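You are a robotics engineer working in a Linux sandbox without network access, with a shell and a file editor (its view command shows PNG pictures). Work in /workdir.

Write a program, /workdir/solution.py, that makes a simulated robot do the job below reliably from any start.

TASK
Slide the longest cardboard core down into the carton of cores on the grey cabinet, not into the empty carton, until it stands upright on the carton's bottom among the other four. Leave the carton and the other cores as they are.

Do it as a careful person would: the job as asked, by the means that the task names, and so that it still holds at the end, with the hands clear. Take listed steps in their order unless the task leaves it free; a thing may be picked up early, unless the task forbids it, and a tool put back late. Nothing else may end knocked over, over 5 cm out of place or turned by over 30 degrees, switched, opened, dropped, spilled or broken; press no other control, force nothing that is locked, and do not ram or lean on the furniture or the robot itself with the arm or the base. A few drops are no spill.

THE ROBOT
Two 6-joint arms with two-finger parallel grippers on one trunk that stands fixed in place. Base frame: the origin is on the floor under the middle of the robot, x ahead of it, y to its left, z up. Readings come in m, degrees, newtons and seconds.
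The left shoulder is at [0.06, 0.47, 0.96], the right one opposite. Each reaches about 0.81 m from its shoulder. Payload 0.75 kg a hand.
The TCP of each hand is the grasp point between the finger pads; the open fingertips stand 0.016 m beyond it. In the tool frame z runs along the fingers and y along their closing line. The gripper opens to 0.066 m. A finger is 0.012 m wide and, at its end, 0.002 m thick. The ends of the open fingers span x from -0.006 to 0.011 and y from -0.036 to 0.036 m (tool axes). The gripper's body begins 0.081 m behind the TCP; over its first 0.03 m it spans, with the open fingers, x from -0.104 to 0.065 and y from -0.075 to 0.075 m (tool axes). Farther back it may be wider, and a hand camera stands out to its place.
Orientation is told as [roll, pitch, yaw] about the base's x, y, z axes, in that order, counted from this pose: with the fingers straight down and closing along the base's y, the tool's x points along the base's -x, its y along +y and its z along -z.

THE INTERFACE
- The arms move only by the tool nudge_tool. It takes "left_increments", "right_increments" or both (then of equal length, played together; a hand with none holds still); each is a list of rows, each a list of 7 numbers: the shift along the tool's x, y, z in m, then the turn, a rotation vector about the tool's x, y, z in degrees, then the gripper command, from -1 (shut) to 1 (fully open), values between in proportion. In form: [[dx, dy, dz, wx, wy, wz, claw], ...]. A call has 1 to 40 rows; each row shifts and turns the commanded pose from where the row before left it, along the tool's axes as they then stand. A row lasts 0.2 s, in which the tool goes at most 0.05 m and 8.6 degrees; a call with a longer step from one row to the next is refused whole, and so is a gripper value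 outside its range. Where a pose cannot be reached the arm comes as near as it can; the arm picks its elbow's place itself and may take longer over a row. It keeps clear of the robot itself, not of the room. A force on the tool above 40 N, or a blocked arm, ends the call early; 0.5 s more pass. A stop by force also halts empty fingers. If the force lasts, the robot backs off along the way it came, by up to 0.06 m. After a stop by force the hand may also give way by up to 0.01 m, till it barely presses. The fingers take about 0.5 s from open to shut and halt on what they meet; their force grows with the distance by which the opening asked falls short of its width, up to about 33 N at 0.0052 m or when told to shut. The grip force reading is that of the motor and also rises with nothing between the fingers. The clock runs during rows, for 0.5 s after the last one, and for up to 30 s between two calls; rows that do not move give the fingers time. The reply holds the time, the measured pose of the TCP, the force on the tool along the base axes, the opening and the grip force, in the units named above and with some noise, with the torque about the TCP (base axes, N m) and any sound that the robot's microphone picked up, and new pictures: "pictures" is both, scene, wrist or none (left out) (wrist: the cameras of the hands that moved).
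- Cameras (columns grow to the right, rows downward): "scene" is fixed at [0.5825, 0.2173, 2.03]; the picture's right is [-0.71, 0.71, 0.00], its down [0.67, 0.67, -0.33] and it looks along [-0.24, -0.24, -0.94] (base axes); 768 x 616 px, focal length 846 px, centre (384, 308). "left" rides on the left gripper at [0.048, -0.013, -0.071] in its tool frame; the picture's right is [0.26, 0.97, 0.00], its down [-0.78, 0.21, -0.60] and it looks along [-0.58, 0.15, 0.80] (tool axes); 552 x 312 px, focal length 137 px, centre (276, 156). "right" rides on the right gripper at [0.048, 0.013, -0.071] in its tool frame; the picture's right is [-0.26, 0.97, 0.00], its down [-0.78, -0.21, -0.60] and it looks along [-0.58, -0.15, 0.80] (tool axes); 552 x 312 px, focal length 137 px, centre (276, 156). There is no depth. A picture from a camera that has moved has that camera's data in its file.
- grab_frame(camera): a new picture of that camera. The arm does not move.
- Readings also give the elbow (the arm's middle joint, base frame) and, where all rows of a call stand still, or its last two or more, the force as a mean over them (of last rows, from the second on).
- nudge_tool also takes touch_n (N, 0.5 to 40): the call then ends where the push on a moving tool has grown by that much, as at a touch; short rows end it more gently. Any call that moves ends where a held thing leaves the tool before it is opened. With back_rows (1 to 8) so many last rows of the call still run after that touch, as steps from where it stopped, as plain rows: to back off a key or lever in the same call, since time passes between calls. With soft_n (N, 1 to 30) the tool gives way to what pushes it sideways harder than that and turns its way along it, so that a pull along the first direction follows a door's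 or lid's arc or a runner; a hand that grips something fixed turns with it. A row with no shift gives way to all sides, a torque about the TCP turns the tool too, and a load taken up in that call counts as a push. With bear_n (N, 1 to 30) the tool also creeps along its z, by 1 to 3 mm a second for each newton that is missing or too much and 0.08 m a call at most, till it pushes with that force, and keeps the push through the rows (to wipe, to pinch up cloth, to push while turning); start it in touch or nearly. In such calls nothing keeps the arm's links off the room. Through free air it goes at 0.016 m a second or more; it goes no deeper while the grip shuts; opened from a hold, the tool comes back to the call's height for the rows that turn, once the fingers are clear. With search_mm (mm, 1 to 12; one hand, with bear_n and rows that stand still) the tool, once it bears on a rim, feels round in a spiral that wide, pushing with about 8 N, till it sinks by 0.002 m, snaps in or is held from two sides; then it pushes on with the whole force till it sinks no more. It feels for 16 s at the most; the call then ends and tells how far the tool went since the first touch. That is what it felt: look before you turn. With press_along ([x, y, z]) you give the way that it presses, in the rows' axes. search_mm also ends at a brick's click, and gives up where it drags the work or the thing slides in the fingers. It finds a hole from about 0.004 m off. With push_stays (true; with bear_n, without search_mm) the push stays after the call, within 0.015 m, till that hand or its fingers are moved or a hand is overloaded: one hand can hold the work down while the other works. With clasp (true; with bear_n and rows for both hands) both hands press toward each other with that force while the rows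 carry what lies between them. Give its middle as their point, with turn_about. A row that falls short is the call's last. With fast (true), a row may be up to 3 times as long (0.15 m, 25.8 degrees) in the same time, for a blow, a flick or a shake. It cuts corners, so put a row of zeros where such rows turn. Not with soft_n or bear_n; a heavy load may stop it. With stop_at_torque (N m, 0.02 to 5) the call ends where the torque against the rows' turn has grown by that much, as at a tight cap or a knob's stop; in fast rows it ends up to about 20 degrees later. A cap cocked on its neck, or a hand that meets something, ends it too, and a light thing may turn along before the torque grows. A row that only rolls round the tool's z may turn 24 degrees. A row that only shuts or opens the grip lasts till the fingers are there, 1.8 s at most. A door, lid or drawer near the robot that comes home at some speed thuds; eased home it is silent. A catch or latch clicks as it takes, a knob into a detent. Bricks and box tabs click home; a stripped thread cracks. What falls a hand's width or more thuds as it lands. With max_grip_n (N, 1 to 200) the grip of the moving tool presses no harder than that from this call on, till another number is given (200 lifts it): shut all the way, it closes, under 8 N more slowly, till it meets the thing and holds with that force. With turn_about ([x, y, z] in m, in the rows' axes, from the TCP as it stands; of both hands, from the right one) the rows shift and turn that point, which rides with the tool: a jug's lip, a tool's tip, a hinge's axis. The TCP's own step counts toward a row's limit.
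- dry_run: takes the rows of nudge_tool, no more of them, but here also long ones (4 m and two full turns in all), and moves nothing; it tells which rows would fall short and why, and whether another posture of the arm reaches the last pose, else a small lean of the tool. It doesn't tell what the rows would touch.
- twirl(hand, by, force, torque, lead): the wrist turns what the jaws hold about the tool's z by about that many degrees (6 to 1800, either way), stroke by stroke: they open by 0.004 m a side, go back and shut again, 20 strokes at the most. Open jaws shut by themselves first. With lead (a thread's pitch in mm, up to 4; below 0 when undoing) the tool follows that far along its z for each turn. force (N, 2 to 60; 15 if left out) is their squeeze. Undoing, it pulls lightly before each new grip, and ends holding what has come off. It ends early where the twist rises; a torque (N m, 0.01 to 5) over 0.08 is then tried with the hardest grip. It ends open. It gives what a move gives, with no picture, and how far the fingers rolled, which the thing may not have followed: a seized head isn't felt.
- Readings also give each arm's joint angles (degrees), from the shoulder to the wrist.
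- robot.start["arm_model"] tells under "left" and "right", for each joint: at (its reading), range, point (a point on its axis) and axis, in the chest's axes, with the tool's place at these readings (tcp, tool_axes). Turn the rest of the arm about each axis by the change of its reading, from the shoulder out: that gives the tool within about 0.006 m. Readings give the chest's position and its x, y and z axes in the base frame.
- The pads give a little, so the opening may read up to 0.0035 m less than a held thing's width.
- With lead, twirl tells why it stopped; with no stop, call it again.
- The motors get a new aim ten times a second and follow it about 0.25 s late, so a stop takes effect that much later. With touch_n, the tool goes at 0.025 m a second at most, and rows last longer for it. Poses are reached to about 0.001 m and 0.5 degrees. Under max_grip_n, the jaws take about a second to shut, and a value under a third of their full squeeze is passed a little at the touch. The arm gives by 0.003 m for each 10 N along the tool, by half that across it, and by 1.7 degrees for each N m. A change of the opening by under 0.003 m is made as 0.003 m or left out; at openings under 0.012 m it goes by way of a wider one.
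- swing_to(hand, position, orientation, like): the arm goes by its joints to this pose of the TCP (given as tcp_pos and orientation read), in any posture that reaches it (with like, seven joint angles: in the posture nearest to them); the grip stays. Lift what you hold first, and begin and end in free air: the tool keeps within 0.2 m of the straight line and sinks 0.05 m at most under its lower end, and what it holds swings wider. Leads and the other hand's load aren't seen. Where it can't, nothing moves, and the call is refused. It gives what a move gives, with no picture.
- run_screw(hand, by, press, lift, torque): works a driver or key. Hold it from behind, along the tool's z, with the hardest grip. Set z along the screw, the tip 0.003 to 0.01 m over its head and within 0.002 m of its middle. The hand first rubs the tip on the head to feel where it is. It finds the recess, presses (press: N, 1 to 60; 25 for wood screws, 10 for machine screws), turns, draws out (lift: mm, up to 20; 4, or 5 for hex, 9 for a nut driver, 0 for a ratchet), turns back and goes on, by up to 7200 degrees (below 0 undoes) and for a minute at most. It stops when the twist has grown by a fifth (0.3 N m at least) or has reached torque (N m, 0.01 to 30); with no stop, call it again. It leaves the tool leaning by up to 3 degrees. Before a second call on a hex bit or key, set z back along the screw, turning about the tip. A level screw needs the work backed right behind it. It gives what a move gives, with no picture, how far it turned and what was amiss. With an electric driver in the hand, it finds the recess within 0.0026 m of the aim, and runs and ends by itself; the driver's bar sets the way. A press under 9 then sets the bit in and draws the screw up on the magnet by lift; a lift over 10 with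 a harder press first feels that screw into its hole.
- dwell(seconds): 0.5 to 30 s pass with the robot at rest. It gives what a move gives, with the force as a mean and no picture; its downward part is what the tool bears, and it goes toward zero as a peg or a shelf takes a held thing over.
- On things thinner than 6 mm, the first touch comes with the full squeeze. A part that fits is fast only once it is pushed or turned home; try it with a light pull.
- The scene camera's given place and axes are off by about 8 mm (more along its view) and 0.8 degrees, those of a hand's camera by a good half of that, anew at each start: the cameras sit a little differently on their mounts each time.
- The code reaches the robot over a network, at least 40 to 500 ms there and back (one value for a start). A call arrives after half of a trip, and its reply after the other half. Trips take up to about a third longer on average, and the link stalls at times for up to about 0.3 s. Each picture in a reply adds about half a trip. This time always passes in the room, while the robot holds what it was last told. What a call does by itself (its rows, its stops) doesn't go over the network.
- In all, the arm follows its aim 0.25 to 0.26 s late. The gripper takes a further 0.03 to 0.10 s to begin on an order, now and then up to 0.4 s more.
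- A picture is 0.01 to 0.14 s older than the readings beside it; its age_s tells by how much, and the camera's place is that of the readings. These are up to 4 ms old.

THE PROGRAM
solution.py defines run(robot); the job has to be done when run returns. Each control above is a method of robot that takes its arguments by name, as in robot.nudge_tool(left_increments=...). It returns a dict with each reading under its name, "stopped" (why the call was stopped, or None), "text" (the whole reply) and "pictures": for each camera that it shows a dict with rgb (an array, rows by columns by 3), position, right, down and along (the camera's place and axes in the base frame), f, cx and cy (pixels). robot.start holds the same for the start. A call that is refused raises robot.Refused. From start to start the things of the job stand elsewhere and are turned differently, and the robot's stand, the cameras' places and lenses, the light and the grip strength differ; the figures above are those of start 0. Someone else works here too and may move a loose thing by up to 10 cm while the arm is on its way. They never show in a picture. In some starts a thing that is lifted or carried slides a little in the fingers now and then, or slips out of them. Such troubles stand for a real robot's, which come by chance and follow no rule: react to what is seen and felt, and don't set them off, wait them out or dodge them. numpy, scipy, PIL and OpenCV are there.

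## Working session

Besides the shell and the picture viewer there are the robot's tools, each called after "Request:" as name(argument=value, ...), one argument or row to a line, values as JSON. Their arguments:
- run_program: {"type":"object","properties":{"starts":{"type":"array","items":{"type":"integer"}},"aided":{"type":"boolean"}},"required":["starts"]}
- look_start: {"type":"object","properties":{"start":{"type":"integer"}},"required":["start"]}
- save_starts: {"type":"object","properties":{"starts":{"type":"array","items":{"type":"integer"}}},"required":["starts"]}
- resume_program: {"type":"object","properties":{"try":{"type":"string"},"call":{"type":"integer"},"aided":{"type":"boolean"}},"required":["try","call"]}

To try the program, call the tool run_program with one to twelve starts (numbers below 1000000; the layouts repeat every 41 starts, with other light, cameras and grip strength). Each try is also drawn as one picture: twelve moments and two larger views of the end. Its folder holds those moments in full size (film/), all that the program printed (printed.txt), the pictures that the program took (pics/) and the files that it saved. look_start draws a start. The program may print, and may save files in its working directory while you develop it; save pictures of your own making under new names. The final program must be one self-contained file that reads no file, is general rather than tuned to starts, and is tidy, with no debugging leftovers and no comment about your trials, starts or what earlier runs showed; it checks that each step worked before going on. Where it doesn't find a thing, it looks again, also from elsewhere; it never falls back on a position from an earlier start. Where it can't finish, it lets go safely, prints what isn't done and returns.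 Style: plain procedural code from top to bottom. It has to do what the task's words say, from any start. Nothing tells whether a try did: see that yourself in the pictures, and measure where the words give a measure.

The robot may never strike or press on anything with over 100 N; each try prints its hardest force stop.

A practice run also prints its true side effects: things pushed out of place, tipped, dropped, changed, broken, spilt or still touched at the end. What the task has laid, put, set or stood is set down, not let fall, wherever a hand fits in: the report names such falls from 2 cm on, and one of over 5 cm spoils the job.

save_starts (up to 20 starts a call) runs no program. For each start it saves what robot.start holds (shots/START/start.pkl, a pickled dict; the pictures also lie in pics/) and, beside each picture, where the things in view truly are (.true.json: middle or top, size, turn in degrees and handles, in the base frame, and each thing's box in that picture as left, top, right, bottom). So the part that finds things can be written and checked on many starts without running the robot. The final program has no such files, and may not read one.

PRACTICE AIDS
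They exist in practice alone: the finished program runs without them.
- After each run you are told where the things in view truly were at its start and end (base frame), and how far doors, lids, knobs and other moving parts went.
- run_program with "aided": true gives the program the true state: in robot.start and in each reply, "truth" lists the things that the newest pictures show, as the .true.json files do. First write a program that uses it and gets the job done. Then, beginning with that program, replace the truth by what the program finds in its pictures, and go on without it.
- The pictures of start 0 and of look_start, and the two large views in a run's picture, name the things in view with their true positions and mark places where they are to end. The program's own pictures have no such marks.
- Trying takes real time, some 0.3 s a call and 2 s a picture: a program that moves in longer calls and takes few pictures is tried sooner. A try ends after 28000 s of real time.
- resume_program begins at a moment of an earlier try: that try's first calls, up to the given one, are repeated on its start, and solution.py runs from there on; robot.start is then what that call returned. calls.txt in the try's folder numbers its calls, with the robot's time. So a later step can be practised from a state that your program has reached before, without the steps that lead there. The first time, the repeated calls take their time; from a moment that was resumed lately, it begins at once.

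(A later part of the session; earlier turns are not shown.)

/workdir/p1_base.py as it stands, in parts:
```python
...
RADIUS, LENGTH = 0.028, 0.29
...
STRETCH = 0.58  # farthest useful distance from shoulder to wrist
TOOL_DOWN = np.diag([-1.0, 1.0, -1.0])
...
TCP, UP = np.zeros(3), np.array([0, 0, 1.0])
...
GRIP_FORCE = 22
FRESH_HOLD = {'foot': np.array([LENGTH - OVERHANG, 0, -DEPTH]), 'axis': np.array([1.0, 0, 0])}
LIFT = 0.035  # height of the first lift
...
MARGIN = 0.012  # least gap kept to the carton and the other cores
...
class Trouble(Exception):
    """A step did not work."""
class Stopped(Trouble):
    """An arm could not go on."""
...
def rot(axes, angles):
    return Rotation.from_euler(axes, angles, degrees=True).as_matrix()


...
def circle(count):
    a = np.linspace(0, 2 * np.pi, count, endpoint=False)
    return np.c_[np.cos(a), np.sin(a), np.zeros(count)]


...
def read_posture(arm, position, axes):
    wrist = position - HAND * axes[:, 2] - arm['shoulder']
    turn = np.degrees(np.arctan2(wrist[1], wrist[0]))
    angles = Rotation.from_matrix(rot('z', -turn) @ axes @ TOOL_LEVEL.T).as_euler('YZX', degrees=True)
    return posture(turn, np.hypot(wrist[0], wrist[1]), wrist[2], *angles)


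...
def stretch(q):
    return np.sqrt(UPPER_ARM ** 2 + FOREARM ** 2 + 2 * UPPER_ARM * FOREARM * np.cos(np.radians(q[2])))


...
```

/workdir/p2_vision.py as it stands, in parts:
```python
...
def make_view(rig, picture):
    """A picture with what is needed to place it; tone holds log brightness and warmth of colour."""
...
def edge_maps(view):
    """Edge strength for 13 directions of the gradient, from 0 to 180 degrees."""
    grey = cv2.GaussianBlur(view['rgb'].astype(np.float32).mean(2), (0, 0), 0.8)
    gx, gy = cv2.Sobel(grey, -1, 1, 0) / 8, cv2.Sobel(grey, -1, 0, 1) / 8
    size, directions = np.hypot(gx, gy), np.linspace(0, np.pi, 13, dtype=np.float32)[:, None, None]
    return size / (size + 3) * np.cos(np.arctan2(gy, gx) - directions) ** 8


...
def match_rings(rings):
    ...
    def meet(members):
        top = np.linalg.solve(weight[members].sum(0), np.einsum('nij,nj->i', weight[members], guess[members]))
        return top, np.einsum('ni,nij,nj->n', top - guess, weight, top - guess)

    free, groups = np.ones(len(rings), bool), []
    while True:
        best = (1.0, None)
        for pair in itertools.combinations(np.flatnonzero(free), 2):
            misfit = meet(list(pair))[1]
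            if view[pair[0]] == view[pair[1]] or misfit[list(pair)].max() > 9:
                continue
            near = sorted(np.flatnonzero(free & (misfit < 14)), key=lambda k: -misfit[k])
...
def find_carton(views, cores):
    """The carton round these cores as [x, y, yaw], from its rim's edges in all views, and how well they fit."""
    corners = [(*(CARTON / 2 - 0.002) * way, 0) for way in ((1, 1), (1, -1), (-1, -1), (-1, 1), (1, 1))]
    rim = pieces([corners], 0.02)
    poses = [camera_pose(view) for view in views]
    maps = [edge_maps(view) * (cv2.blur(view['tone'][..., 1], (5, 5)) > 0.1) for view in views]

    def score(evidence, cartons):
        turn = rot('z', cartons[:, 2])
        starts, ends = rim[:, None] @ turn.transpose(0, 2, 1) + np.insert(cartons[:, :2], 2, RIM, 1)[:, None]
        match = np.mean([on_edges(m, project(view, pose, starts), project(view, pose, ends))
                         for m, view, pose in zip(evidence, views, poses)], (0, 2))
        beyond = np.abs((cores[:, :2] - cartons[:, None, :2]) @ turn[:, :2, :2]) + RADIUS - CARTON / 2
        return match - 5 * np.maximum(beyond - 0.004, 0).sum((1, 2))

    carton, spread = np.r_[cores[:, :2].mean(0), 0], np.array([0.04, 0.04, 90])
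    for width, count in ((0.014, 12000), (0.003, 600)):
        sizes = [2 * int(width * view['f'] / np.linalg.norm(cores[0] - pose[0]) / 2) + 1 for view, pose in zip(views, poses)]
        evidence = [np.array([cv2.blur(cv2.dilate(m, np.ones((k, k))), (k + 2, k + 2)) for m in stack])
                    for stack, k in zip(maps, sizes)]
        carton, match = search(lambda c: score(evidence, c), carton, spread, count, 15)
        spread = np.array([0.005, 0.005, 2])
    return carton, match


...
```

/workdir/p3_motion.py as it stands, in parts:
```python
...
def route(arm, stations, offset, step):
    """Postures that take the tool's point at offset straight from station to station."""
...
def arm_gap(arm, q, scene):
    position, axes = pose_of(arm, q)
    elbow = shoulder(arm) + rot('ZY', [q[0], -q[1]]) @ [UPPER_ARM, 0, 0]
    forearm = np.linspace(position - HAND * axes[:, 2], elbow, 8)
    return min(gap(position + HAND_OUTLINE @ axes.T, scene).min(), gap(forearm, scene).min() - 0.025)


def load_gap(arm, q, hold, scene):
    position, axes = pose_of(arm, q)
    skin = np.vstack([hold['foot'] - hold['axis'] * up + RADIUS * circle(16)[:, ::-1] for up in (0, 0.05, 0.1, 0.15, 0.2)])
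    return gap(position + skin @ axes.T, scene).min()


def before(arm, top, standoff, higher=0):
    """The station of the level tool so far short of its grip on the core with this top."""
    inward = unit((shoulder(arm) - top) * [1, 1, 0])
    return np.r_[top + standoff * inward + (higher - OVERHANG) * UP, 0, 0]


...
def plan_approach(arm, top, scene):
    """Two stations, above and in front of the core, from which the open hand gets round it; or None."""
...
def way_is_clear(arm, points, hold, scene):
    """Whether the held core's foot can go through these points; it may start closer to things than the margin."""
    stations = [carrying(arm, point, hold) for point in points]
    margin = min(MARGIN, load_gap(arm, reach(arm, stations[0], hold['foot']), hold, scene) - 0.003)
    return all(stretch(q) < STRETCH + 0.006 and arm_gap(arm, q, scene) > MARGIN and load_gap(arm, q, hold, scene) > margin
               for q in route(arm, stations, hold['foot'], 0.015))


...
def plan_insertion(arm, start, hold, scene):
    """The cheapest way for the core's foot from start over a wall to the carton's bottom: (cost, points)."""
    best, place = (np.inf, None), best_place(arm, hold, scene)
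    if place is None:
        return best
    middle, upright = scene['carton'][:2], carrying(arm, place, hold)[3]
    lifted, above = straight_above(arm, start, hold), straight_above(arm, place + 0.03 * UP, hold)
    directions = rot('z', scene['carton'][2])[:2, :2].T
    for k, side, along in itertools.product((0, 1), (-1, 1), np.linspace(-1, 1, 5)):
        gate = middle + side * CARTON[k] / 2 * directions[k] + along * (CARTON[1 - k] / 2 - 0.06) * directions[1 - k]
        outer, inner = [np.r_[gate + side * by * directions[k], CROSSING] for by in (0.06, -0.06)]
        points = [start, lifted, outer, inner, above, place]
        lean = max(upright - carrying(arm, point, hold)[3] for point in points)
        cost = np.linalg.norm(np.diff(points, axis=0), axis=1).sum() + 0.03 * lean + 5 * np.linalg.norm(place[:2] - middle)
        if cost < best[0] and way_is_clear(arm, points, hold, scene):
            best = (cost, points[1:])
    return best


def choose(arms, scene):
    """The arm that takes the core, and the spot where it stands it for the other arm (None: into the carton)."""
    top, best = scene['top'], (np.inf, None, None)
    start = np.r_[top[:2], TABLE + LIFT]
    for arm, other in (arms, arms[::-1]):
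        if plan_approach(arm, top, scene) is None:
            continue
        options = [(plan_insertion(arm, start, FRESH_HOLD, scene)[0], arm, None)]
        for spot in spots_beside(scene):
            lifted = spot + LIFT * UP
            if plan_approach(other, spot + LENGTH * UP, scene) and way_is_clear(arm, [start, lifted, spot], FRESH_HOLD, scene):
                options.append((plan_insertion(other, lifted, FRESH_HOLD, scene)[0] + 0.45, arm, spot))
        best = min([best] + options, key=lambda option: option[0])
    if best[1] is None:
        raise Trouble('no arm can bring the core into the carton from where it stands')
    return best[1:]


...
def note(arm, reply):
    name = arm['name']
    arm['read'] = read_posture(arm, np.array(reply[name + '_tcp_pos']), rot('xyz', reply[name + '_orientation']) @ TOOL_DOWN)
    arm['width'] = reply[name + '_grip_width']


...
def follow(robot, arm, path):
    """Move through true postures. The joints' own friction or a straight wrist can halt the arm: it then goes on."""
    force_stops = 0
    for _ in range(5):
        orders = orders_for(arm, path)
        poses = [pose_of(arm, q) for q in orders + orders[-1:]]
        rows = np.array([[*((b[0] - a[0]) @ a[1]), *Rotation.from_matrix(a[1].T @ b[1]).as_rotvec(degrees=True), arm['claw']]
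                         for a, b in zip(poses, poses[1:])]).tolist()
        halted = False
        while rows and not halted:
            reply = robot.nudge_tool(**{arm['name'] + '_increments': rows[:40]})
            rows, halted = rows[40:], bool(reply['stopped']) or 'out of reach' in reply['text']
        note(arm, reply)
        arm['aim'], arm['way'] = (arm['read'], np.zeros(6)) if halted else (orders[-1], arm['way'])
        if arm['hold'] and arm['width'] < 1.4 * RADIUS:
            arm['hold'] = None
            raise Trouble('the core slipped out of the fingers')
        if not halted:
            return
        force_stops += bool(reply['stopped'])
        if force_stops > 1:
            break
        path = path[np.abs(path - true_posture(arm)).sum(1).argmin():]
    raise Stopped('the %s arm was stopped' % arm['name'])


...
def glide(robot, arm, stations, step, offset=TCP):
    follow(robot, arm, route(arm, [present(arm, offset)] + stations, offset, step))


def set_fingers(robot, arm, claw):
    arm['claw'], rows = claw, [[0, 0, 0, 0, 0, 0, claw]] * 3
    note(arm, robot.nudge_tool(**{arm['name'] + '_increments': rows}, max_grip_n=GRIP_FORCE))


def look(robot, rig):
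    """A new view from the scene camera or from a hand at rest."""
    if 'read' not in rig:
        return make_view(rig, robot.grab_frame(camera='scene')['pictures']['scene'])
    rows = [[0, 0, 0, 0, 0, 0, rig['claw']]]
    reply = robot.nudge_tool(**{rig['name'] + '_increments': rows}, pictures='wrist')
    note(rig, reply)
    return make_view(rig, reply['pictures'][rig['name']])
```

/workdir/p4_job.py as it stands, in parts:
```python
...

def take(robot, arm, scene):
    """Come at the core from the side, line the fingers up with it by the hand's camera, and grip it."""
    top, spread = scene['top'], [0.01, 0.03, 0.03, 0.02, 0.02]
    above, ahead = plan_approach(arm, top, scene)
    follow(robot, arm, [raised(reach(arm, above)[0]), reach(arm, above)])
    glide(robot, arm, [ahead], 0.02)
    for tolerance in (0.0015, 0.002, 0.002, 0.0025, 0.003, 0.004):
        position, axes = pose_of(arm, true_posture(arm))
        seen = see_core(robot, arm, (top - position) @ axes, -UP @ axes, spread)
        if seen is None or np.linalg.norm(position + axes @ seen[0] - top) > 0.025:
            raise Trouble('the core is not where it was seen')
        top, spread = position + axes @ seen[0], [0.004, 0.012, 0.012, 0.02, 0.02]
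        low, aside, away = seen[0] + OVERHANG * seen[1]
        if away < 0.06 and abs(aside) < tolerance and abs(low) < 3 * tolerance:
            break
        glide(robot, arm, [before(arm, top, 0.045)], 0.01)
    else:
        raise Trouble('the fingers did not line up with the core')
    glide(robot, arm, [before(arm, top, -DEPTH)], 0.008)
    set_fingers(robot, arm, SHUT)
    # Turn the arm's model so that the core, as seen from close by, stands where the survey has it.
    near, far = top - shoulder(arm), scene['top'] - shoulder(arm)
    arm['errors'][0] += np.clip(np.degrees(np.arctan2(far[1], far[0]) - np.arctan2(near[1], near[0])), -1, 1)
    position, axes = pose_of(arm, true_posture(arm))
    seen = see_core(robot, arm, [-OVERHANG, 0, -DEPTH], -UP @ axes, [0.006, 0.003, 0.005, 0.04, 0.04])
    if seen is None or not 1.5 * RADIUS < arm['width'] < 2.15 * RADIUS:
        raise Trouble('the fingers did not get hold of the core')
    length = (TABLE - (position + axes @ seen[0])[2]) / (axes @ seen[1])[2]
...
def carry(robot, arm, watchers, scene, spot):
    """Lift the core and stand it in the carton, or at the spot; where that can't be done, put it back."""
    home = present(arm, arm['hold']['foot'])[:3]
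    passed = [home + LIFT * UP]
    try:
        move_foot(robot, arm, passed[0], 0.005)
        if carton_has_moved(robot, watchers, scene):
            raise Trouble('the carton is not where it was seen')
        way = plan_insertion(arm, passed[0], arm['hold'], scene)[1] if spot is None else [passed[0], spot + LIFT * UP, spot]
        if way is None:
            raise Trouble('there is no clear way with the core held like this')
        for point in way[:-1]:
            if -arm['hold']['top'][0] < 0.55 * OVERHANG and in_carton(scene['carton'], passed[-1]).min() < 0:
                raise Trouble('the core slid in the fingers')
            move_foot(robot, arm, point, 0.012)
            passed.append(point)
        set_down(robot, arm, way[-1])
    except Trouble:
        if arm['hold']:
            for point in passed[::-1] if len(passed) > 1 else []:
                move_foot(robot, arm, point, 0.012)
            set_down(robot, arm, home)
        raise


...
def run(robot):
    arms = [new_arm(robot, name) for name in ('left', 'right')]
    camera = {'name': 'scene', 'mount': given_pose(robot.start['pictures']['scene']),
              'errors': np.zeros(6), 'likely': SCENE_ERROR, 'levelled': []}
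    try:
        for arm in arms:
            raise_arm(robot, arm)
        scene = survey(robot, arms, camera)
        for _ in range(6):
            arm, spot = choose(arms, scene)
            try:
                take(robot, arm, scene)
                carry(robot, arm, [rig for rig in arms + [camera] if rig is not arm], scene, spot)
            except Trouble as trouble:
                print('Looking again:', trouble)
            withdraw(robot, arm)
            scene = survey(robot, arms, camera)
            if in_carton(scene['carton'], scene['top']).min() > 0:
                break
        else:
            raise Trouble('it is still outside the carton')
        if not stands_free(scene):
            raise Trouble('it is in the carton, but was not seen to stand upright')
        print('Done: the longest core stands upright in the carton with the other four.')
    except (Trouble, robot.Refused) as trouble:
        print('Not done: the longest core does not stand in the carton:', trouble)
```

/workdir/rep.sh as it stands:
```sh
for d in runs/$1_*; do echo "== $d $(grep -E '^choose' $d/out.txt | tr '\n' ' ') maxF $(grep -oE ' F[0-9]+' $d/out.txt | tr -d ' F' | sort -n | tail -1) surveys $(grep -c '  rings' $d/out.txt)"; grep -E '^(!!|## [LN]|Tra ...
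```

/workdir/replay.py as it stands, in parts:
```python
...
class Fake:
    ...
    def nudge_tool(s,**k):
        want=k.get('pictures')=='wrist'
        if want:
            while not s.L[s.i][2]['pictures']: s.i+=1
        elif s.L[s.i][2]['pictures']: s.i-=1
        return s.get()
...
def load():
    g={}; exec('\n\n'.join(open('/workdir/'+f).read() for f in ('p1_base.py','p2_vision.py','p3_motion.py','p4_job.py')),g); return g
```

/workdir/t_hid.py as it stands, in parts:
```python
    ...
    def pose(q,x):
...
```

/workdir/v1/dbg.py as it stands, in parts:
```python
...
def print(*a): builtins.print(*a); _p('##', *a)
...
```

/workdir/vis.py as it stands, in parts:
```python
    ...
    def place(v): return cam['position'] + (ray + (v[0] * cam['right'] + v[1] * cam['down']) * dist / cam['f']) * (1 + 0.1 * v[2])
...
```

```bash
cd /workdir && bash rep.sh 015; cat > t_slide.py <<'E'
import pickle,sys,numpy as np
for d in sys.argv[1:]:
    L=pickle.load(open(f'runs/{d}/log.pkl','rb')); print(d)
    for i,(n,k,r) in enumerate(L):
        if 'max_grip_n' in k:
            h='left' if 'left_increments' in k else 'right'
            if k[h+'_increments'][0][6]<0:
                for j in range(i,i+4):
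                    r=L[j][2]
                    if 'clock' in r and h+'_tcp_pos' in r: print('  ',j,'t%.1f'%r['clock'],'z%.4f'%r[h+'_tcp_pos'][2],'w',r[h+'_grip_width'],'g',r[h+'_grasp_force'],r[h+'_ft_force'],len(L[j][1].get(h+'_increments',[])),end=' |' if j<i+3 else '\n') if j in(i+1,i+2,i+3) else 0
E
python3 t_slide.py 014_start60 015_start60 014_start65 015_start65 014_start68 014_start61
```

```text
== runs/015_start60 choose right None  maxF 26 surveys 4
!! slide 20 z1.231 32
== runs/015_start62 choose right None  maxF 35 surveys 4
!! STOP 49 None ['right hand out of reach, approached as far as the arm can: r']
!! STOP 50 None ['right hand out of reach, approached as far as the arm can: r']
== runs/015_start63 choose left None  maxF 36 surveys 4
!! STOP 24 None ['left hand out of reach, approached as far as the arm can: ro']
== runs/015_start64 choose left None  maxF 33 surveys 4
!! STOP 24 None ['left hand out of reach, approached as far as the arm can: ro']
== runs/015_start65 choose left [0.5 0.  0.9] choose right None  maxF 30 surveys 6
== runs/015_start66 choose right None  maxF 31 surveys 4
!! STOP 43 None ['right hand out of reach, approached as far as the arm can: r']
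== runs/015_start67 choose right None  maxF 30 surveys 4
!! slide 19 z1.225 32
== runs/015_start82 choose right None  maxF 36 surveys 4
== runs/015_start87 choose left None  maxF 32 surveys 4
== runs/015_start88 choose left None  maxF 30 surveys 4
== runs/015_start96 choose right None  maxF 30 surveys 4
!! STOP 45 None ['right hand out of reach, approached as far as the arm can: r']
== runs/015_start99 choose left None  maxF 34 surveys 4
014_start60
   50 t145.0 z1.2016 w 0.0511 g 18.8 [-6.6, -13.0, -0.5] 1 |   51 t148.5 z1.2328 w 0.0511 g 18.4 [0.5, 1.8, -7.4] 10 |   52 t149.5 z1.2328 w 0.0511 g 19.1 [0.4, 1.7, -8.7] 1
   104 t275.6 z1.2052 w 0.0509 g 19.2 [-7.6, -13.8, 0.7] 1 |   105 t278.7 z1.2317 w 0.0509 g 19.4 [1.0, 2.4, -8.9] 10 |   106 t279.7 z1.2317 w 0.0509 g 18.4 [0.8, 2.0, -8.7] 1
015_start60
   30 t85.9 z1.2028 w 0.0511 g 19.5 [-8.6, -11.8, 0.5] 1 |   31 t89.4 z1.2338 w 0.0514 g 19.0 [1.6, 1.1, -5.8] 10 |   32 t90.4 z1.2338 w 0.0511 g 18.7 [1.5, 1.8, -6.6] 1
014_start65
   50 t128.4 z1.1894 w 0.0509 g 24.0 [-7.2, 7.3, 0.5] 1 |   51 t131.7 z1.2178 w 0.0509 g 23.2 [3.0, -1.7, -6.6] 10 |   52 t132.5 z1.2178 w 0.0509 g 24.5 [1.2, -2.3, -7.7] 1
   85 t199.2 z1.1921 w 0.0509 g 23.9 [-11.5, 6.8, 0.0] 1 |   86 t202.0 z1.2207 w 0.0509 g 23.7 [-0.1, -1.4, -9.2] 10 |   87 t202.8 z1.2207 w 0.0509 g 23.9 [0.2, -1.3, -9.1] 1
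   123 t278.2 z1.2026 w 0.0514 g 23.7 [-6.5, -5.3, -0.5] 1 |   124 t281.0 z1.2324 w 0.0514 g 23.4 [-0.3, -0.3, -10.1] 10 |   125 t281.8 z1.2326 w 0.0514 g 23.8 [-1.1, 0.0, -8.6] 1
   177 t390.0 z1.2007 w 0.0514 g 23.3 [-10.5, -10.3, -0.4] 1 |   178 t392.9 z1.2303 w 0.0514 g 23.6 [-0.2, -0.2, -8.9] 10 |   179 t393.7 z1.2302 w 0.0514 g 23.7 [-1.2, -0.3, -8.9] 1
015_start65
   30 t76.8 z1.1899 w 0.0516 g 23.7 [-6.8, 4.7, 0.3] 1 |   31 t79.7 z1.2175 w 0.0516 g 23.6 [1.2, -2.3, -8.8] 10 |   32 t80.5 z1.2175 w 0.0516 g 23.4 [1.4, -2.7, -8.5] 1
   68 t156.7 z1.2023 w 0.0514 g 23.6 [-10.8, -11.3, -0.3] 1 |   69 t159.5 z1.2305 w 0.0509 g 23.8 [-0.3, 0.9, -7.9] 10 |   70 t160.3 z1.2305 w 0.0509 g 23.5 [1.9, 3.1, -7.6] 1
014_start68
   50 t133.8 z1.1984 w 0.051 g 18.6 [-10.7, -16.1, 0.1] 1 |   51 t136.6 z1.2232 w 0.0508 g 17.8 [1.8, 2.8, -8.9] 10 |   52 t137.5 z1.2244 w 0.0508 g 18.5 [-0.8, -0.1, -10.4] 1
   104 t251.9 z1.1984 w 0.051 g 19.0 [-7.0, -9.4, 0.3] 1 |   105 t254.9 z1.2325 w 0.051 g 19.3 [-14.1, -19.3, -10.1] 11 |   106 t255.8 z1.2325 w 0.051 g 19.9 [-13.2, -20.6, -9.5] 1
014_start61
   51 t143.8 z1.2046 w 0.0516 g 19.1 [-14.6, 4.8, -0.5] 1 |   52 t147.0 z1.2318 w 0.0516 g 18.6 [1.8, -0.7, -9.5] 10 |   53 t148.0 z1.2318 w 0.0516 g 18.4 [0.5, -1.2, -10.5] 1
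   106 t275.3 z1.2062 w 0.051 g 18.8 [-10.7, 4.7, 0.3] 1 |   107 t278.4 z1.2342 w 0.051 g 19.1 [1.1, -1.6, -10.6] 10 |   108 t279.4 z1.2344 w 0.051 g 19.2 [2.0, -0.5, -9.8] 1
```

```bash
cd /workdir; ./build.sh; python3 -m pyflakes solution.py 2>&1 | head; awk 'length>120{print FILENAME":"FNR": "length}' p1_base.py p2_vision.py p3_motion.py p4_job.py; python3 - <<'E'
import ast,re,collections
s=open('/workdir/solution.py').read(); t=ast.parse(s)
c=collections.Counter(n.id for n in ast.walk(t) if isinstance(n,ast.Name) and isinstance(n.ctx,ast.Load))
for n in t.body:
    names=[n.name] if isinstance(n,(ast.FunctionDef,ast.ClassDef)) else [x.id for x in ast.walk(n) if isinstance(x,ast.Name) and isinstance(x.ctx,ast.Store)] if isinstance(n,ast.Assign) else []
    for x in names:
        if not c[x]: print('unused',x)
for f in t.body:
    if isinstance(f,ast.FunctionDef):
        st={x.id for x in ast.walk(f) if isinstance(x,ast.Name) and isinstance(x.ctx,ast.Store)}|{a.arg for a in f.args.args}
        ld={x.id for x in ast.walk(f) if isinstance(x,ast.Name) and isinstance(x.ctx,ast.Load)}
        if st-ld-{'_'}: print(f.name,st-ld)
print(collections.Counter(re.findall(r"\['([a-z ]+)'\]",s)))
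E
grep -n 'STOP' -B2 -A3 runs/015_start62/out.txt runs/015_start63/out.txt | cut -c1-170
```

```text
849 lines
python3.13: No module named pyflakes
p2_vision.py:217: 125
p3_motion.py:32: 123
p3_motion.py:68: 122
p3_motion.py:116: 123
p3_motion.py:132: 127
p3_motion.py:155: 125
p3_motion.py:191: 125
p4_job.py:139: 124
unused run
Counter({'read': 11, 'foot': 11, 'hold': 10, 'errors': 8, 'carton': 8, 'top': 8, 'mount': 7, 'name': 7, 'view': 6, 'aim': 6, 'way': 6, 'f': 5, 'tone': 5, 'pictures': 5, 'rgb': 4, 'width': 4, 'pixel': 4, 'axis': 4, 'views': 4, 'given mount': 3, 'up': 3, 'levelled': 3, 'cores': 3, 'claw': 3, 'inward': 3, 'shoulder': 2, 'rig': 2, 'centre': 2, 'distance': 2, 'likely': 2, 'stopped': 2, 'scene': 2, 'position': 1, 'right': 1, 'down': 1, 'along': 1, 'cx': 1, 'cy': 1, 'score': 1, 'text': 1, 'chest position': 1, 'point': 1, 'length': 1})
runs/015_start62/out.txt-42-  go r #46 t124 z1.203 err [-0. -1. -0.] F8 w0.0511 s0.367
runs/015_start62/out.txt-43-set_down [0.424, -0.162, 0.954] foot err [ 1.7 -2.1  0.7] len 0.293 [0.425, -0.17, 1.099] 1 [0.954, 1.245]
runs/015_start62/out.txt:44:!! STOP 49 None ['right hand out of reach, approached as far as the arm can: r']
runs/015_start62/out.txt:45:!! STOP 50 None ['right hand out of reach, approached as far as the arm can: r']
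runs/015_start62/out.txt-46-  go r #51 t134 z1.360 err [-6.  1.  7.] F9 w0.0659 s0.426
runs/015_start62/out.txt-47-  go r #52 t138 z1.468 err [-3. -1.  5.] F19 w0.0659 s0.540
runs/015_start62/out.txt-48-  go l #53 t140 z1.385 err [ 0.  2. -1.] F20 w0.0659 s0.567
--
runs/015_start63/out.txt-20-choose left None
runs/015_start63/out.txt-21-  go l #23 t68 z1.338 err [ 7. -1. -2.] F16 w0.0660 s0.430
runs/015_start63/out.txt:22:!! STOP 24 None ['left hand out of reach, approached as far as the arm can: ro']
runs/015_start63/out.txt-23-  go l #25 t73 z1.197 err [-2.  2. -3.] F8 w0.0660 s0.319
runs/015_start63/out.txt-24-  see [-43.6  -6.8 126.6] [-0.4  0.8] m0.49 worldtilt 0.8 true-mid [0.7 9.1 6.1] tilt 0 zfoot 0.950
runs/015_start63/out.txt-25-  go l #27 t77 z1.196 err [ 2. -2. -5.] F15 w0.0660 s0.381
```

```bash
cd /workdir && python3 - <<'E'
import pickle,glob,re
for d in sorted(glob.glob('runs/01[0-5]_*')):
    L=pickle.load(open(d+'/log.pkl','rb')); out=[]
    for i,(n,k,r) in enumerate(L):
        if 'out of reach' in r['text']:
            h='left' if 'left_increments' in k else 'right'
            l=[x for x in r['text'].split('\n') if 'out of reach' in x][0]
            out.append((i,h,len(k[h+'_increments']),l[l.find('can:')+4:][:150],r[h+'_joint angles'][3:],L[i-1][2].get(h+'_joint angles',[])[3:]))
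    for o in out: print(d[5:],*o)
E
```

```text
011_start14 48 right 20  row 12 (row 12: the arm can't take that pose from this posture; short by 0.009 m and 0.0 degrees) [103.5, -10.7, -0.6, 6.4] [102.3, -3.1, -13.5, -1.0]
011_start15 41 right 32  row 22 (row 22: the arm can't take that pose from this posture; short by 0.006 m and 0.0 degrees) [97.6, 13.3, 0.5, -10.2] [66.8, 5.8, 25.2, -2.3]
011_start16 23 left 11  row 7 (row 7: the arm can't take that pose from this posture; short by 0.019 m and 0.0 degrees) [100.2, -11.9, 0.9, 8.1] [88.2, -5.0, 12.3, 1.5]
011_start17 61 left 10  row 7 (row 7: the arm can't take that pose from this posture; short by 0.014 m and 0.0 degrees) [122.4, -0.4, 0.9, 7.7] [104.2, 1.4, 18.6, 5.9]
011_start19 24 right 11  row 7 (row 7: the arm can't take that pose from this posture; short by 0.018 m and 0.0 degrees) [100.2, -3.6, 0.5, 2.3] [87.9, -1.1, 12.5, 0.1]
012_start23 24 left 11  row 8 (row 8: the arm can't take that pose from this posture; short by 0.008 m and 0.0 degrees) [124.8, 5.5, 0.3, -10.4] [106.2, 0.6, 18.1, -5.2]
012_start44 43 right 30  row 21 (row 21: the arm can't take that pose from this posture; short by 0.004 m and 0.0 degrees) [91.2, 4.3, 0.6, -5.5] [59.3, -0.6, 26.3, -0.5]
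012_start45 37 left 20  row 5 (row 5: the arm can't take that pose from this posture; short by 0.011 m and 0.0 degrees) [97.1, 3.8, 0.4, -3.0] []
013_start54 48 right 20  row 11 (row 11: the arm can't take that pose from this posture; short by 0.009 m and 0.0 degrees) [113.9, 13.1, -1.1, -10.8] [114.9, 2.1, -14.5, 0.4]
013_start56 71 right 31  row 21 (row 21: the arm can't take that pose from this posture; short by 0.004 m and 0.0 degrees) [96.3, 20.5, 1.7, -17.2] [66.6, 6.0, 26.5, -2.3]
014_start61 42 left 10  row 5 (row 5: the arm can't take that pose from this posture; short by 0.007 m and 0.0 degrees) [106.4, -10.3, 0.9, 9.9] [94.3, -1.4, 12.5, 1.4]
015_start62 49 right 20  row 10 (row 10: the arm can't take that pose from this posture; short by 0.004 m and 0.0 degrees) [116.6, 0.2, -1.0, -5.8] [116.7, -1.0, -13.9, -4.0]
015_start62 50 right 12  row 3 (row 3: the arm can't take that pose from this posture; short by 0.011 m and 0.0 degrees) [115.7, 2.5, -0.4, -7.7] [116.6, 0.2, -1.0, -5.8]
015_start63 24 left 11  row 8 (row 8: the arm can't take that pose from this posture; short by 0.018 m and 0.0 degrees) [117.2, -20.0, 0.8, 12.4] [100.9, -8.5, 16.1, 1.0]
015_start64 24 left 10  row 7 (row 7: the arm can't take that pose from this posture; short by 0.017 m and 0.0 degrees) [123.7, -16.8, 1.2, 10.5] [106.0, -8.2, 18.0, 1.8]
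015_start66 43 right 31  row 26 (row 26: the arm can't take that pose from this posture; short by 0.007 m and 0.0 degrees) [110.4, 4.7, 0.0, -1.6] [79.3, -1.6, 24.2, 4.5]
015_start96 45 right 32  row 22 (row 22: the arm can't take that pose from this posture; short by 0.003 m and 0.0 degrees) [89.1, 11.7, 0.8, -13.9] [56.2, -0.2, 26.8, -2.1]
```

```bash
cd /workdir && python3 - <<'E'
def sub(f,a,b):
    s=open(f).read(); assert s.count(a)==1,(f,a,s.count(a)); open(f,'w').write(s.replace(a,b))
# ---- long lines
sub('p2_vision.py',"""        sizes = [2 * int(width * view['f'] / np.linalg.norm(cores[0] - pose[0]) / 2) + 1 for view, pose in zip(views, poses)]
""","""        sizes = [2 * int(width * scale / 2) + 1 for scale in scales]
""")
sub('p2_vision.py',"""    maps = [edge_maps(view) * (cv2.blur""","""    scales = [view['f'] / np.linalg.norm(cores[0] - pose[0]) for view, pose in zip(views, poses)]
    maps = [edge_maps(view) * (cv2.blur""")
sub('p3_motion.py',"""    skin = np.vstack([hold['foot'] - hold['axis'] * up + RADIUS * circle(16)[:, ::-1] for up in (0, 0.05, 0.1, 0.15, 0.2)])
""","""    skin = np.vstack([hold['foot'] - hold['axis'] * up + RADIUS * circle(16)[:, ::-1] for up in np.linspace(0, 0.2, 5)])
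""")
sub('p3_motion.py',"""    return all(stretch(q) < STRETCH + 0.006 and arm_gap(arm, q, scene) > MARGIN and load_gap(arm, q, hold, scene) > margin
               for q in route(arm, stations, hold['foot'], 0.015))
""","""    return all(stretch(q) < STRETCH + 0.006 and arm_gap(arm, q, scene) > MARGIN
               and load_gap(arm, q, hold, scene) > margin for q in route(arm, stations, hold['foot'], 0.015))
""")
sub('p3_motion.py',"""        cost = np.linalg.norm(np.diff(points, axis=0), axis=1).sum() + 0.03 * lean + 5 * np.linalg.norm(place[:2] - middle)
""","""        length = np.linalg.norm(np.diff(points, axis=0), axis=1).sum()
        cost = length + 0.03 * lean + 5 * np.linalg.norm(place[:2] - middle)
""")
sub('p3_motion.py',"""            if plan_approach(other, spot + LENGTH * UP, scene) and way_is_clear(arm, [start, lifted, spot], FRESH_HOLD, scene):
""","""            in_reach = plan_approach(other, spot + LENGTH * UP, scene) is not None
            if in_reach and way_is_clear(arm, [start, lifted, spot], FRESH_HOLD, scene):
""")
sub('p3_motion.py',"""    name = arm['name']
    arm['read'] = read_posture(arm, np.array(reply[name + '_tcp_pos']), rot('xyz', reply[name + '_orientation']) @ TOOL_DOWN)
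    arm['width'] = reply[name + '_grip_width']
""","""    position, angles, width = [reply[arm['name'] + key] for key in ('_tcp_pos', '_orientation', '_grip_width')]
    arm['read'], arm['width'] = read_posture(arm, np.array(position), rot('xyz', angles) @ TOOL_DOWN), width


def nudge(robot, arm, steps, **options):
    \"\"\"One call for this arm; a step is a shift and a turn in tool axes.\"\"\"
    rows = [[*map(float, step), arm['claw']] for step in steps]
    try:
        reply = robot.nudge_tool(**{arm['name'] + '_increments': rows}, **options)
    except robot.Refused as refusal:
        raise Stopped('the %s arm refused to move: %s' % (arm['name'], refusal)) from refusal
    note(arm, reply)
    return reply
""")
sub('p3_motion.py',"""    for _ in range(5):
        orders""","""    for _ in range(8):
        orders""")
sub('p3_motion.py',"""        rows = np.array([[*((b[0] - a[0]) @ a[1]), *Rotation.from_matrix(a[1].T @ b[1]).as_rotvec(degrees=True), arm['claw']]
                         for a, b in zip(poses, poses[1:])]).tolist()
        halted = False
        while rows and not halted:
            reply = robot.nudge_tool(**{arm['name'] + '_increments': rows[:40]})
            rows, halted = rows[40:], bool(reply['stopped']) or 'out of reach' in reply['text']
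        note(arm, reply)
""","""        steps = [np.r_[(b[0] - a[0]) @ a[1], Rotation.from_matrix(a[1].T @ b[1]).as_rotvec(degrees=True)]
                 for a, b in zip(poses, poses[1:])]
        halted = False
        while steps and not halted:
            reply = nudge(robot, arm, steps[:40])
            steps, halted = steps[40:], bool(reply['stopped']) or 'out of reach' in reply['text']
""")
sub('p3_motion.py',"""    arm['claw'], rows = claw, [[0, 0, 0, 0, 0, 0, claw]] * 3
    note(arm, robot.nudge_tool(**{arm['name'] + '_increments': rows}, max_grip_n=GRIP_FORCE))
""","""    arm['claw'] = claw
    nudge(robot, arm, np.zeros((3, 6)), max_grip_n=GRIP_FORCE)
""")
sub('p3_motion.py',"""    rows = [[0, 0, 0, 0, 0, 0, rig['claw']]]
    reply = robot.nudge_tool(**{rig['name'] + '_increments': rows}, pictures='wrist')
    note(rig, reply)
    return make_view(rig, reply['pictures'][rig['name']])""","""    return make_view(rig, nudge(robot, rig, np.zeros((1, 6)), pictures='wrist')['pictures'][rig['name']])""")
sub('p4_job.py',"""        way = plan_insertion(arm, passed[0], arm['hold'], scene)[1] if spot is None else [passed[0], spot + LIFT * UP, spot]
""","""        if spot is None:
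            way = plan_insertion(arm, passed[0], arm['hold'], scene)[1]
        else:
            way = [spot + LIFT * UP, spot]
""")
sub('p4_job.py',"""def take(robot, arm, scene):
    \"\"\"Come at the core from the side, line the fingers up with it by the hand's camera, and grip it.\"\"\"
""","""def line_up(robot, arm, scene):
    \"\"\"Come at the core from the side and line the fingers up with it by the hand's camera; gives its top as seen.\"\"\"
""")
sub('p4_job.py',"""            break
        glide(robot, arm, [before(arm, top, 0.045)], 0.01)
    else:
        raise Trouble('the fingers did not line up with the core')
    glide(""","""            return top
        glide(robot, arm, [before(arm, top, 0.045)], 0.01)
    raise Trouble('the fingers did not line up with the core')


def take(robot, arm, scene):
    \"\"\"Grip the core just below its top and see how it lies in the fingers.\"\"\"
    top = line_up(robot, arm, scene)
    glide(""")
sub('p4_job.py',"""            raise Trouble('it is still outside the carton')""","""            raise Trouble('the core is still outside the carton')""")
sub('p4_job.py',"""'it is in the carton, but was not seen to stand upright'""","""'the core is in the carton, but does not stand free on its bottom'""")
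sub('p4_job.py',"""        print('Not done: the longest core does not stand in the carton:', trouble)""","""        print('Not done: standing the longest core upright in the carton. Reason:', trouble)""")
E
awk 'length>120{print FILENAME":"FNR": "length}' p1_base.py p2_vision.py p3_motion.py p4_job.py; ./build.sh; sed -n '/^def move_foot/,$p' p4_job.py
```

```text
865 lines
def move_foot(robot, arm, point, step):
    """Carry the core's foot to a point and see how the core lies in the fingers; above the rim, make up for a slide."""
    hold = arm['hold']
    for _ in range(3):
        glide(robot, arm, [carrying(arm, point, hold)], step, hold['foot'])
        seen = see_core(robot, arm, hold['top'], hold['axis'], [0.015, 0.003, 0.005, 0.06, 0.06])
        if seen is not None:
            hold.update(top=seen[0], axis=seen[1], foot=seen[0] + hold['length'] * seen[1])
        if point[2] < RIM or present(arm, hold['foot'])[2] > point[2] - 0.012:
            return


def set_down(robot, arm, place):
    """Lower the core upright till its foot stands at the place."""
    hold = arm['hold']
    move_foot(robot, arm, place + np.clip(present(arm, hold['foot'])[2] - place[2], 0.003, 0.018) * UP, 0.006)
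    with contextlib.suppress(Stopped):
        for height, allowed in ((0.008, 0.01), (0.001, 0.003), (0.001, 0.005)):
            if present(arm, hold['foot'])[2] > place[2] + allowed:
                glide(robot, arm, [carrying(arm, place + height * UP, hold)], 0.003, hold['foot'])


def carry(robot, arm, watchers, scene, spot):
    """Lift the core and stand it in the carton, or at the spot; where that can't be done, put it back."""
    home = present(arm, arm['hold']['foot'])[:3]
    passed = [home + LIFT * UP]
    try:
        move_foot(robot, arm, passed[0], 0.005)
        if carton_has_moved(robot, watchers, scene):
            raise Trouble('the carton is not where it was seen')
        if spot is None:
            way = plan_insertion(arm, passed[0], arm['hold'], scene)[1]
        else:
            way = [spot + LIFT * UP, spot]
        if way is None:
            raise Trouble('there is no clear way with the core held like this')
        for point in way[:-1]:
            if -arm['hold']['top'][0] < 0.55 * OVERHANG and in_carton(scene['carton'], passed[-1]).min() < 0:
                raise Trouble('the core slid in the fingers')
            move_foot(robot, arm, point, 0.012)
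            passed.append(point)
        set_down(robot, arm, way[-1])
    except Trouble:
        if arm['hold']:
            for point in passed[::-1] if len(passed) > 1 else []:
                move_foot(robot, arm, point, 0.012)
            set_down(robot, arm, home)
        raise


def withdraw(robot, arm):
    """Open the fingers and take the hand back and up."""
    arm['hold'] = None
    set_fingers(robot, arm, OPEN)
    q = true_posture(arm)
    if present(arm)[2] < TABLE + LENGTH + 0.08:
        glide(robot, arm, way_out(arm, q)[1:], 0.012)
    follow(robot, arm, [raised(q[0])])


def stands_free(scene):
    """Whether the core's top is at full height in the carton, with nothing near enough to prop it up."""
    top = scene['top']
    return (abs(top[2] - FLOOR - LENGTH) < 0.015 and in_carton(scene['carton'], top).min() > 0.7 * RADIUS
            and np.linalg.norm((scene['cores'] - top)[:, :2], axis=1).min() > 2.1 * RADIUS)


def run(robot):
    arms = [new_arm(robot, name) for name in ('left', 'right')]
    camera = {'name': 'scene', 'mount': given_pose(robot.start['pictures']['scene']),
              'errors': np.zeros(6), 'likely': SCENE_ERROR, 'levelled': []}
    try:
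        for arm in arms:
            raise_arm(robot, arm)
        scene = survey(robot, arms, camera)
        for _ in range(6):
            arm, spot = choose(arms, scene)
            try:
                take(robot, arm, scene)
                carry(robot, arm, [rig for rig in arms + [camera] if rig is not arm], scene, spot)
            except Trouble as trouble:
                print('Looking again:', trouble)
            withdraw(robot, arm)
            scene = survey(robot, arms, camera)
            if in_carton(scene['carton'], scene['top']).min() > 0:
                break
        else:
            raise Trouble('the core is still outside the carton')
        if not stands_free(scene):
            raise Trouble('the core is in the carton, but does not stand free on its bottom')
        print('Done: the longest core stands upright in the carton with the other four.')
    except (Trouble, robot.Refused) as trouble:
        print('Not done: standing the longest core upright in the carton. Reason:', trouble)
```

Request:
run_program(
  starts=[106,83,89],
)

```text
start 106: the program ran to its end; ended at 222 s after 97 calls; force stops 0; side effects: none; picture: runs/016_start106/film.png
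truly, at the start (base frame, m): cardboard core middle [0.494, 0.145, 1.095], turned -34.0 degrees; scrap carton top [0.51, -0.199, 0.954], turned 90.0 degrees; cardboard core middle [0.51, -0.299, 1.086], turned 90.0 degrees; tube carton middle [0.51, -0.199, 1.035], turned 90.0 degrees; cardboard core middle [0.59, -0.249, 1.074], turned 90.0 degrees; cardboard core middle [0.59, -0.179, 1.086], turned 90.0 degrees
truly, at the end (base frame, m): cardboard core middle [0.484, -0.192, 1.099], turned -63.0 degrees; scrap carton top [0.51, -0.199, 0.954], turned 90.0 degrees; cardboard core middle [0.51, -0.299, 1.086], turned 90.0 degrees; cardboard core middle [0.59, -0.249, 1.074], turned 90.0 degrees; cardboard core middle [0.59, -0.179, 1.086], turned 90.0 degrees; tube carton middle [0.51, -0.199, 1.035], turned 90.0 degrees
Done: the longest core stands upright in the carton with the other four.

start 83: the program ran to its end; ended at 160 s after 65 calls; force stops 0; side effects: none; picture: runs/016_start83/film.png
truly, at the start (base frame, m): cardboard core middle [0.421, 0.123, 1.095], turned -10.0 degrees; scrap carton top [0.51, -0.23, 0.954], turned 90.0 degrees; tube carton middle [0.51, -0.23, 1.035], turned 90.0 degrees; cardboard core middle [0.51, -0.33, 1.086], turned 90.0 degrees; cardboard core middle [0.59, -0.14, 1.074], turned 90.0 degrees; cardboard core middle [0.59, -0.21, 1.086], turned 90.0 degrees; cardboard core middle [0.59, -0.28, 1.074], turned 90.0 degrees
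truly, at the end (base frame, m): cardboard core middle [0.48, -0.213, 1.099], turned -38.0 degrees; scrap carton top [0.51, -0.23, 0.954], turned 90.0 degrees; cardboard core middle [0.51, -0.33, 1.086], turned 90.0 degrees; cardboard core middle [0.59, -0.28, 1.074], turned 90.0 degrees; cardboard core middle [0.59, -0.21, 1.086], turned 90.0 degrees; tube carton middle [0.51, -0.23, 1.035], turned 90.0 degrees; cardboard core middle [0.59, -0.14, 1.074], turned 90.0 degrees
Done: the longest core stands upright in the carton with the other four.

start 89: the program ran to its end; ended at 134 s after 62 calls; force stops 0; side effects: none; picture: runs/016_start89/film.png
truly, at the start (base frame, m): cardboard core middle [0.495, 0.227, 1.095], turned -150.0 degrees; scrap carton top [0.46, -0.074, 0.954], turned 90.0 degrees; cardboard core middle [0.46, -0.174, 1.086], turned 90.0 degrees; cardboard core middle [0.54, -0.124, 1.074], turned 90.0 degrees
truly, at the end (base frame, m): cardboard core middle [0.455, -0.082, 1.099], turned -175.0 degrees; scrap carton top [0.46, -0.074, 0.954], turned 90.0 degrees; cardboard core middle [0.46, -0.174, 1.086], turned 90.0 degrees; cardboard core middle [0.54, -0.124, 1.074], turned 90.0 degrees
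Done: the longest core stands upright in the carton with the other four.
```

```bash
cd /workdir && mkdir -p v2 && cp p1_base.py p2_vision.py p3_motion.py p4_job.py solution.py v2/
```

```text
(no output)
```

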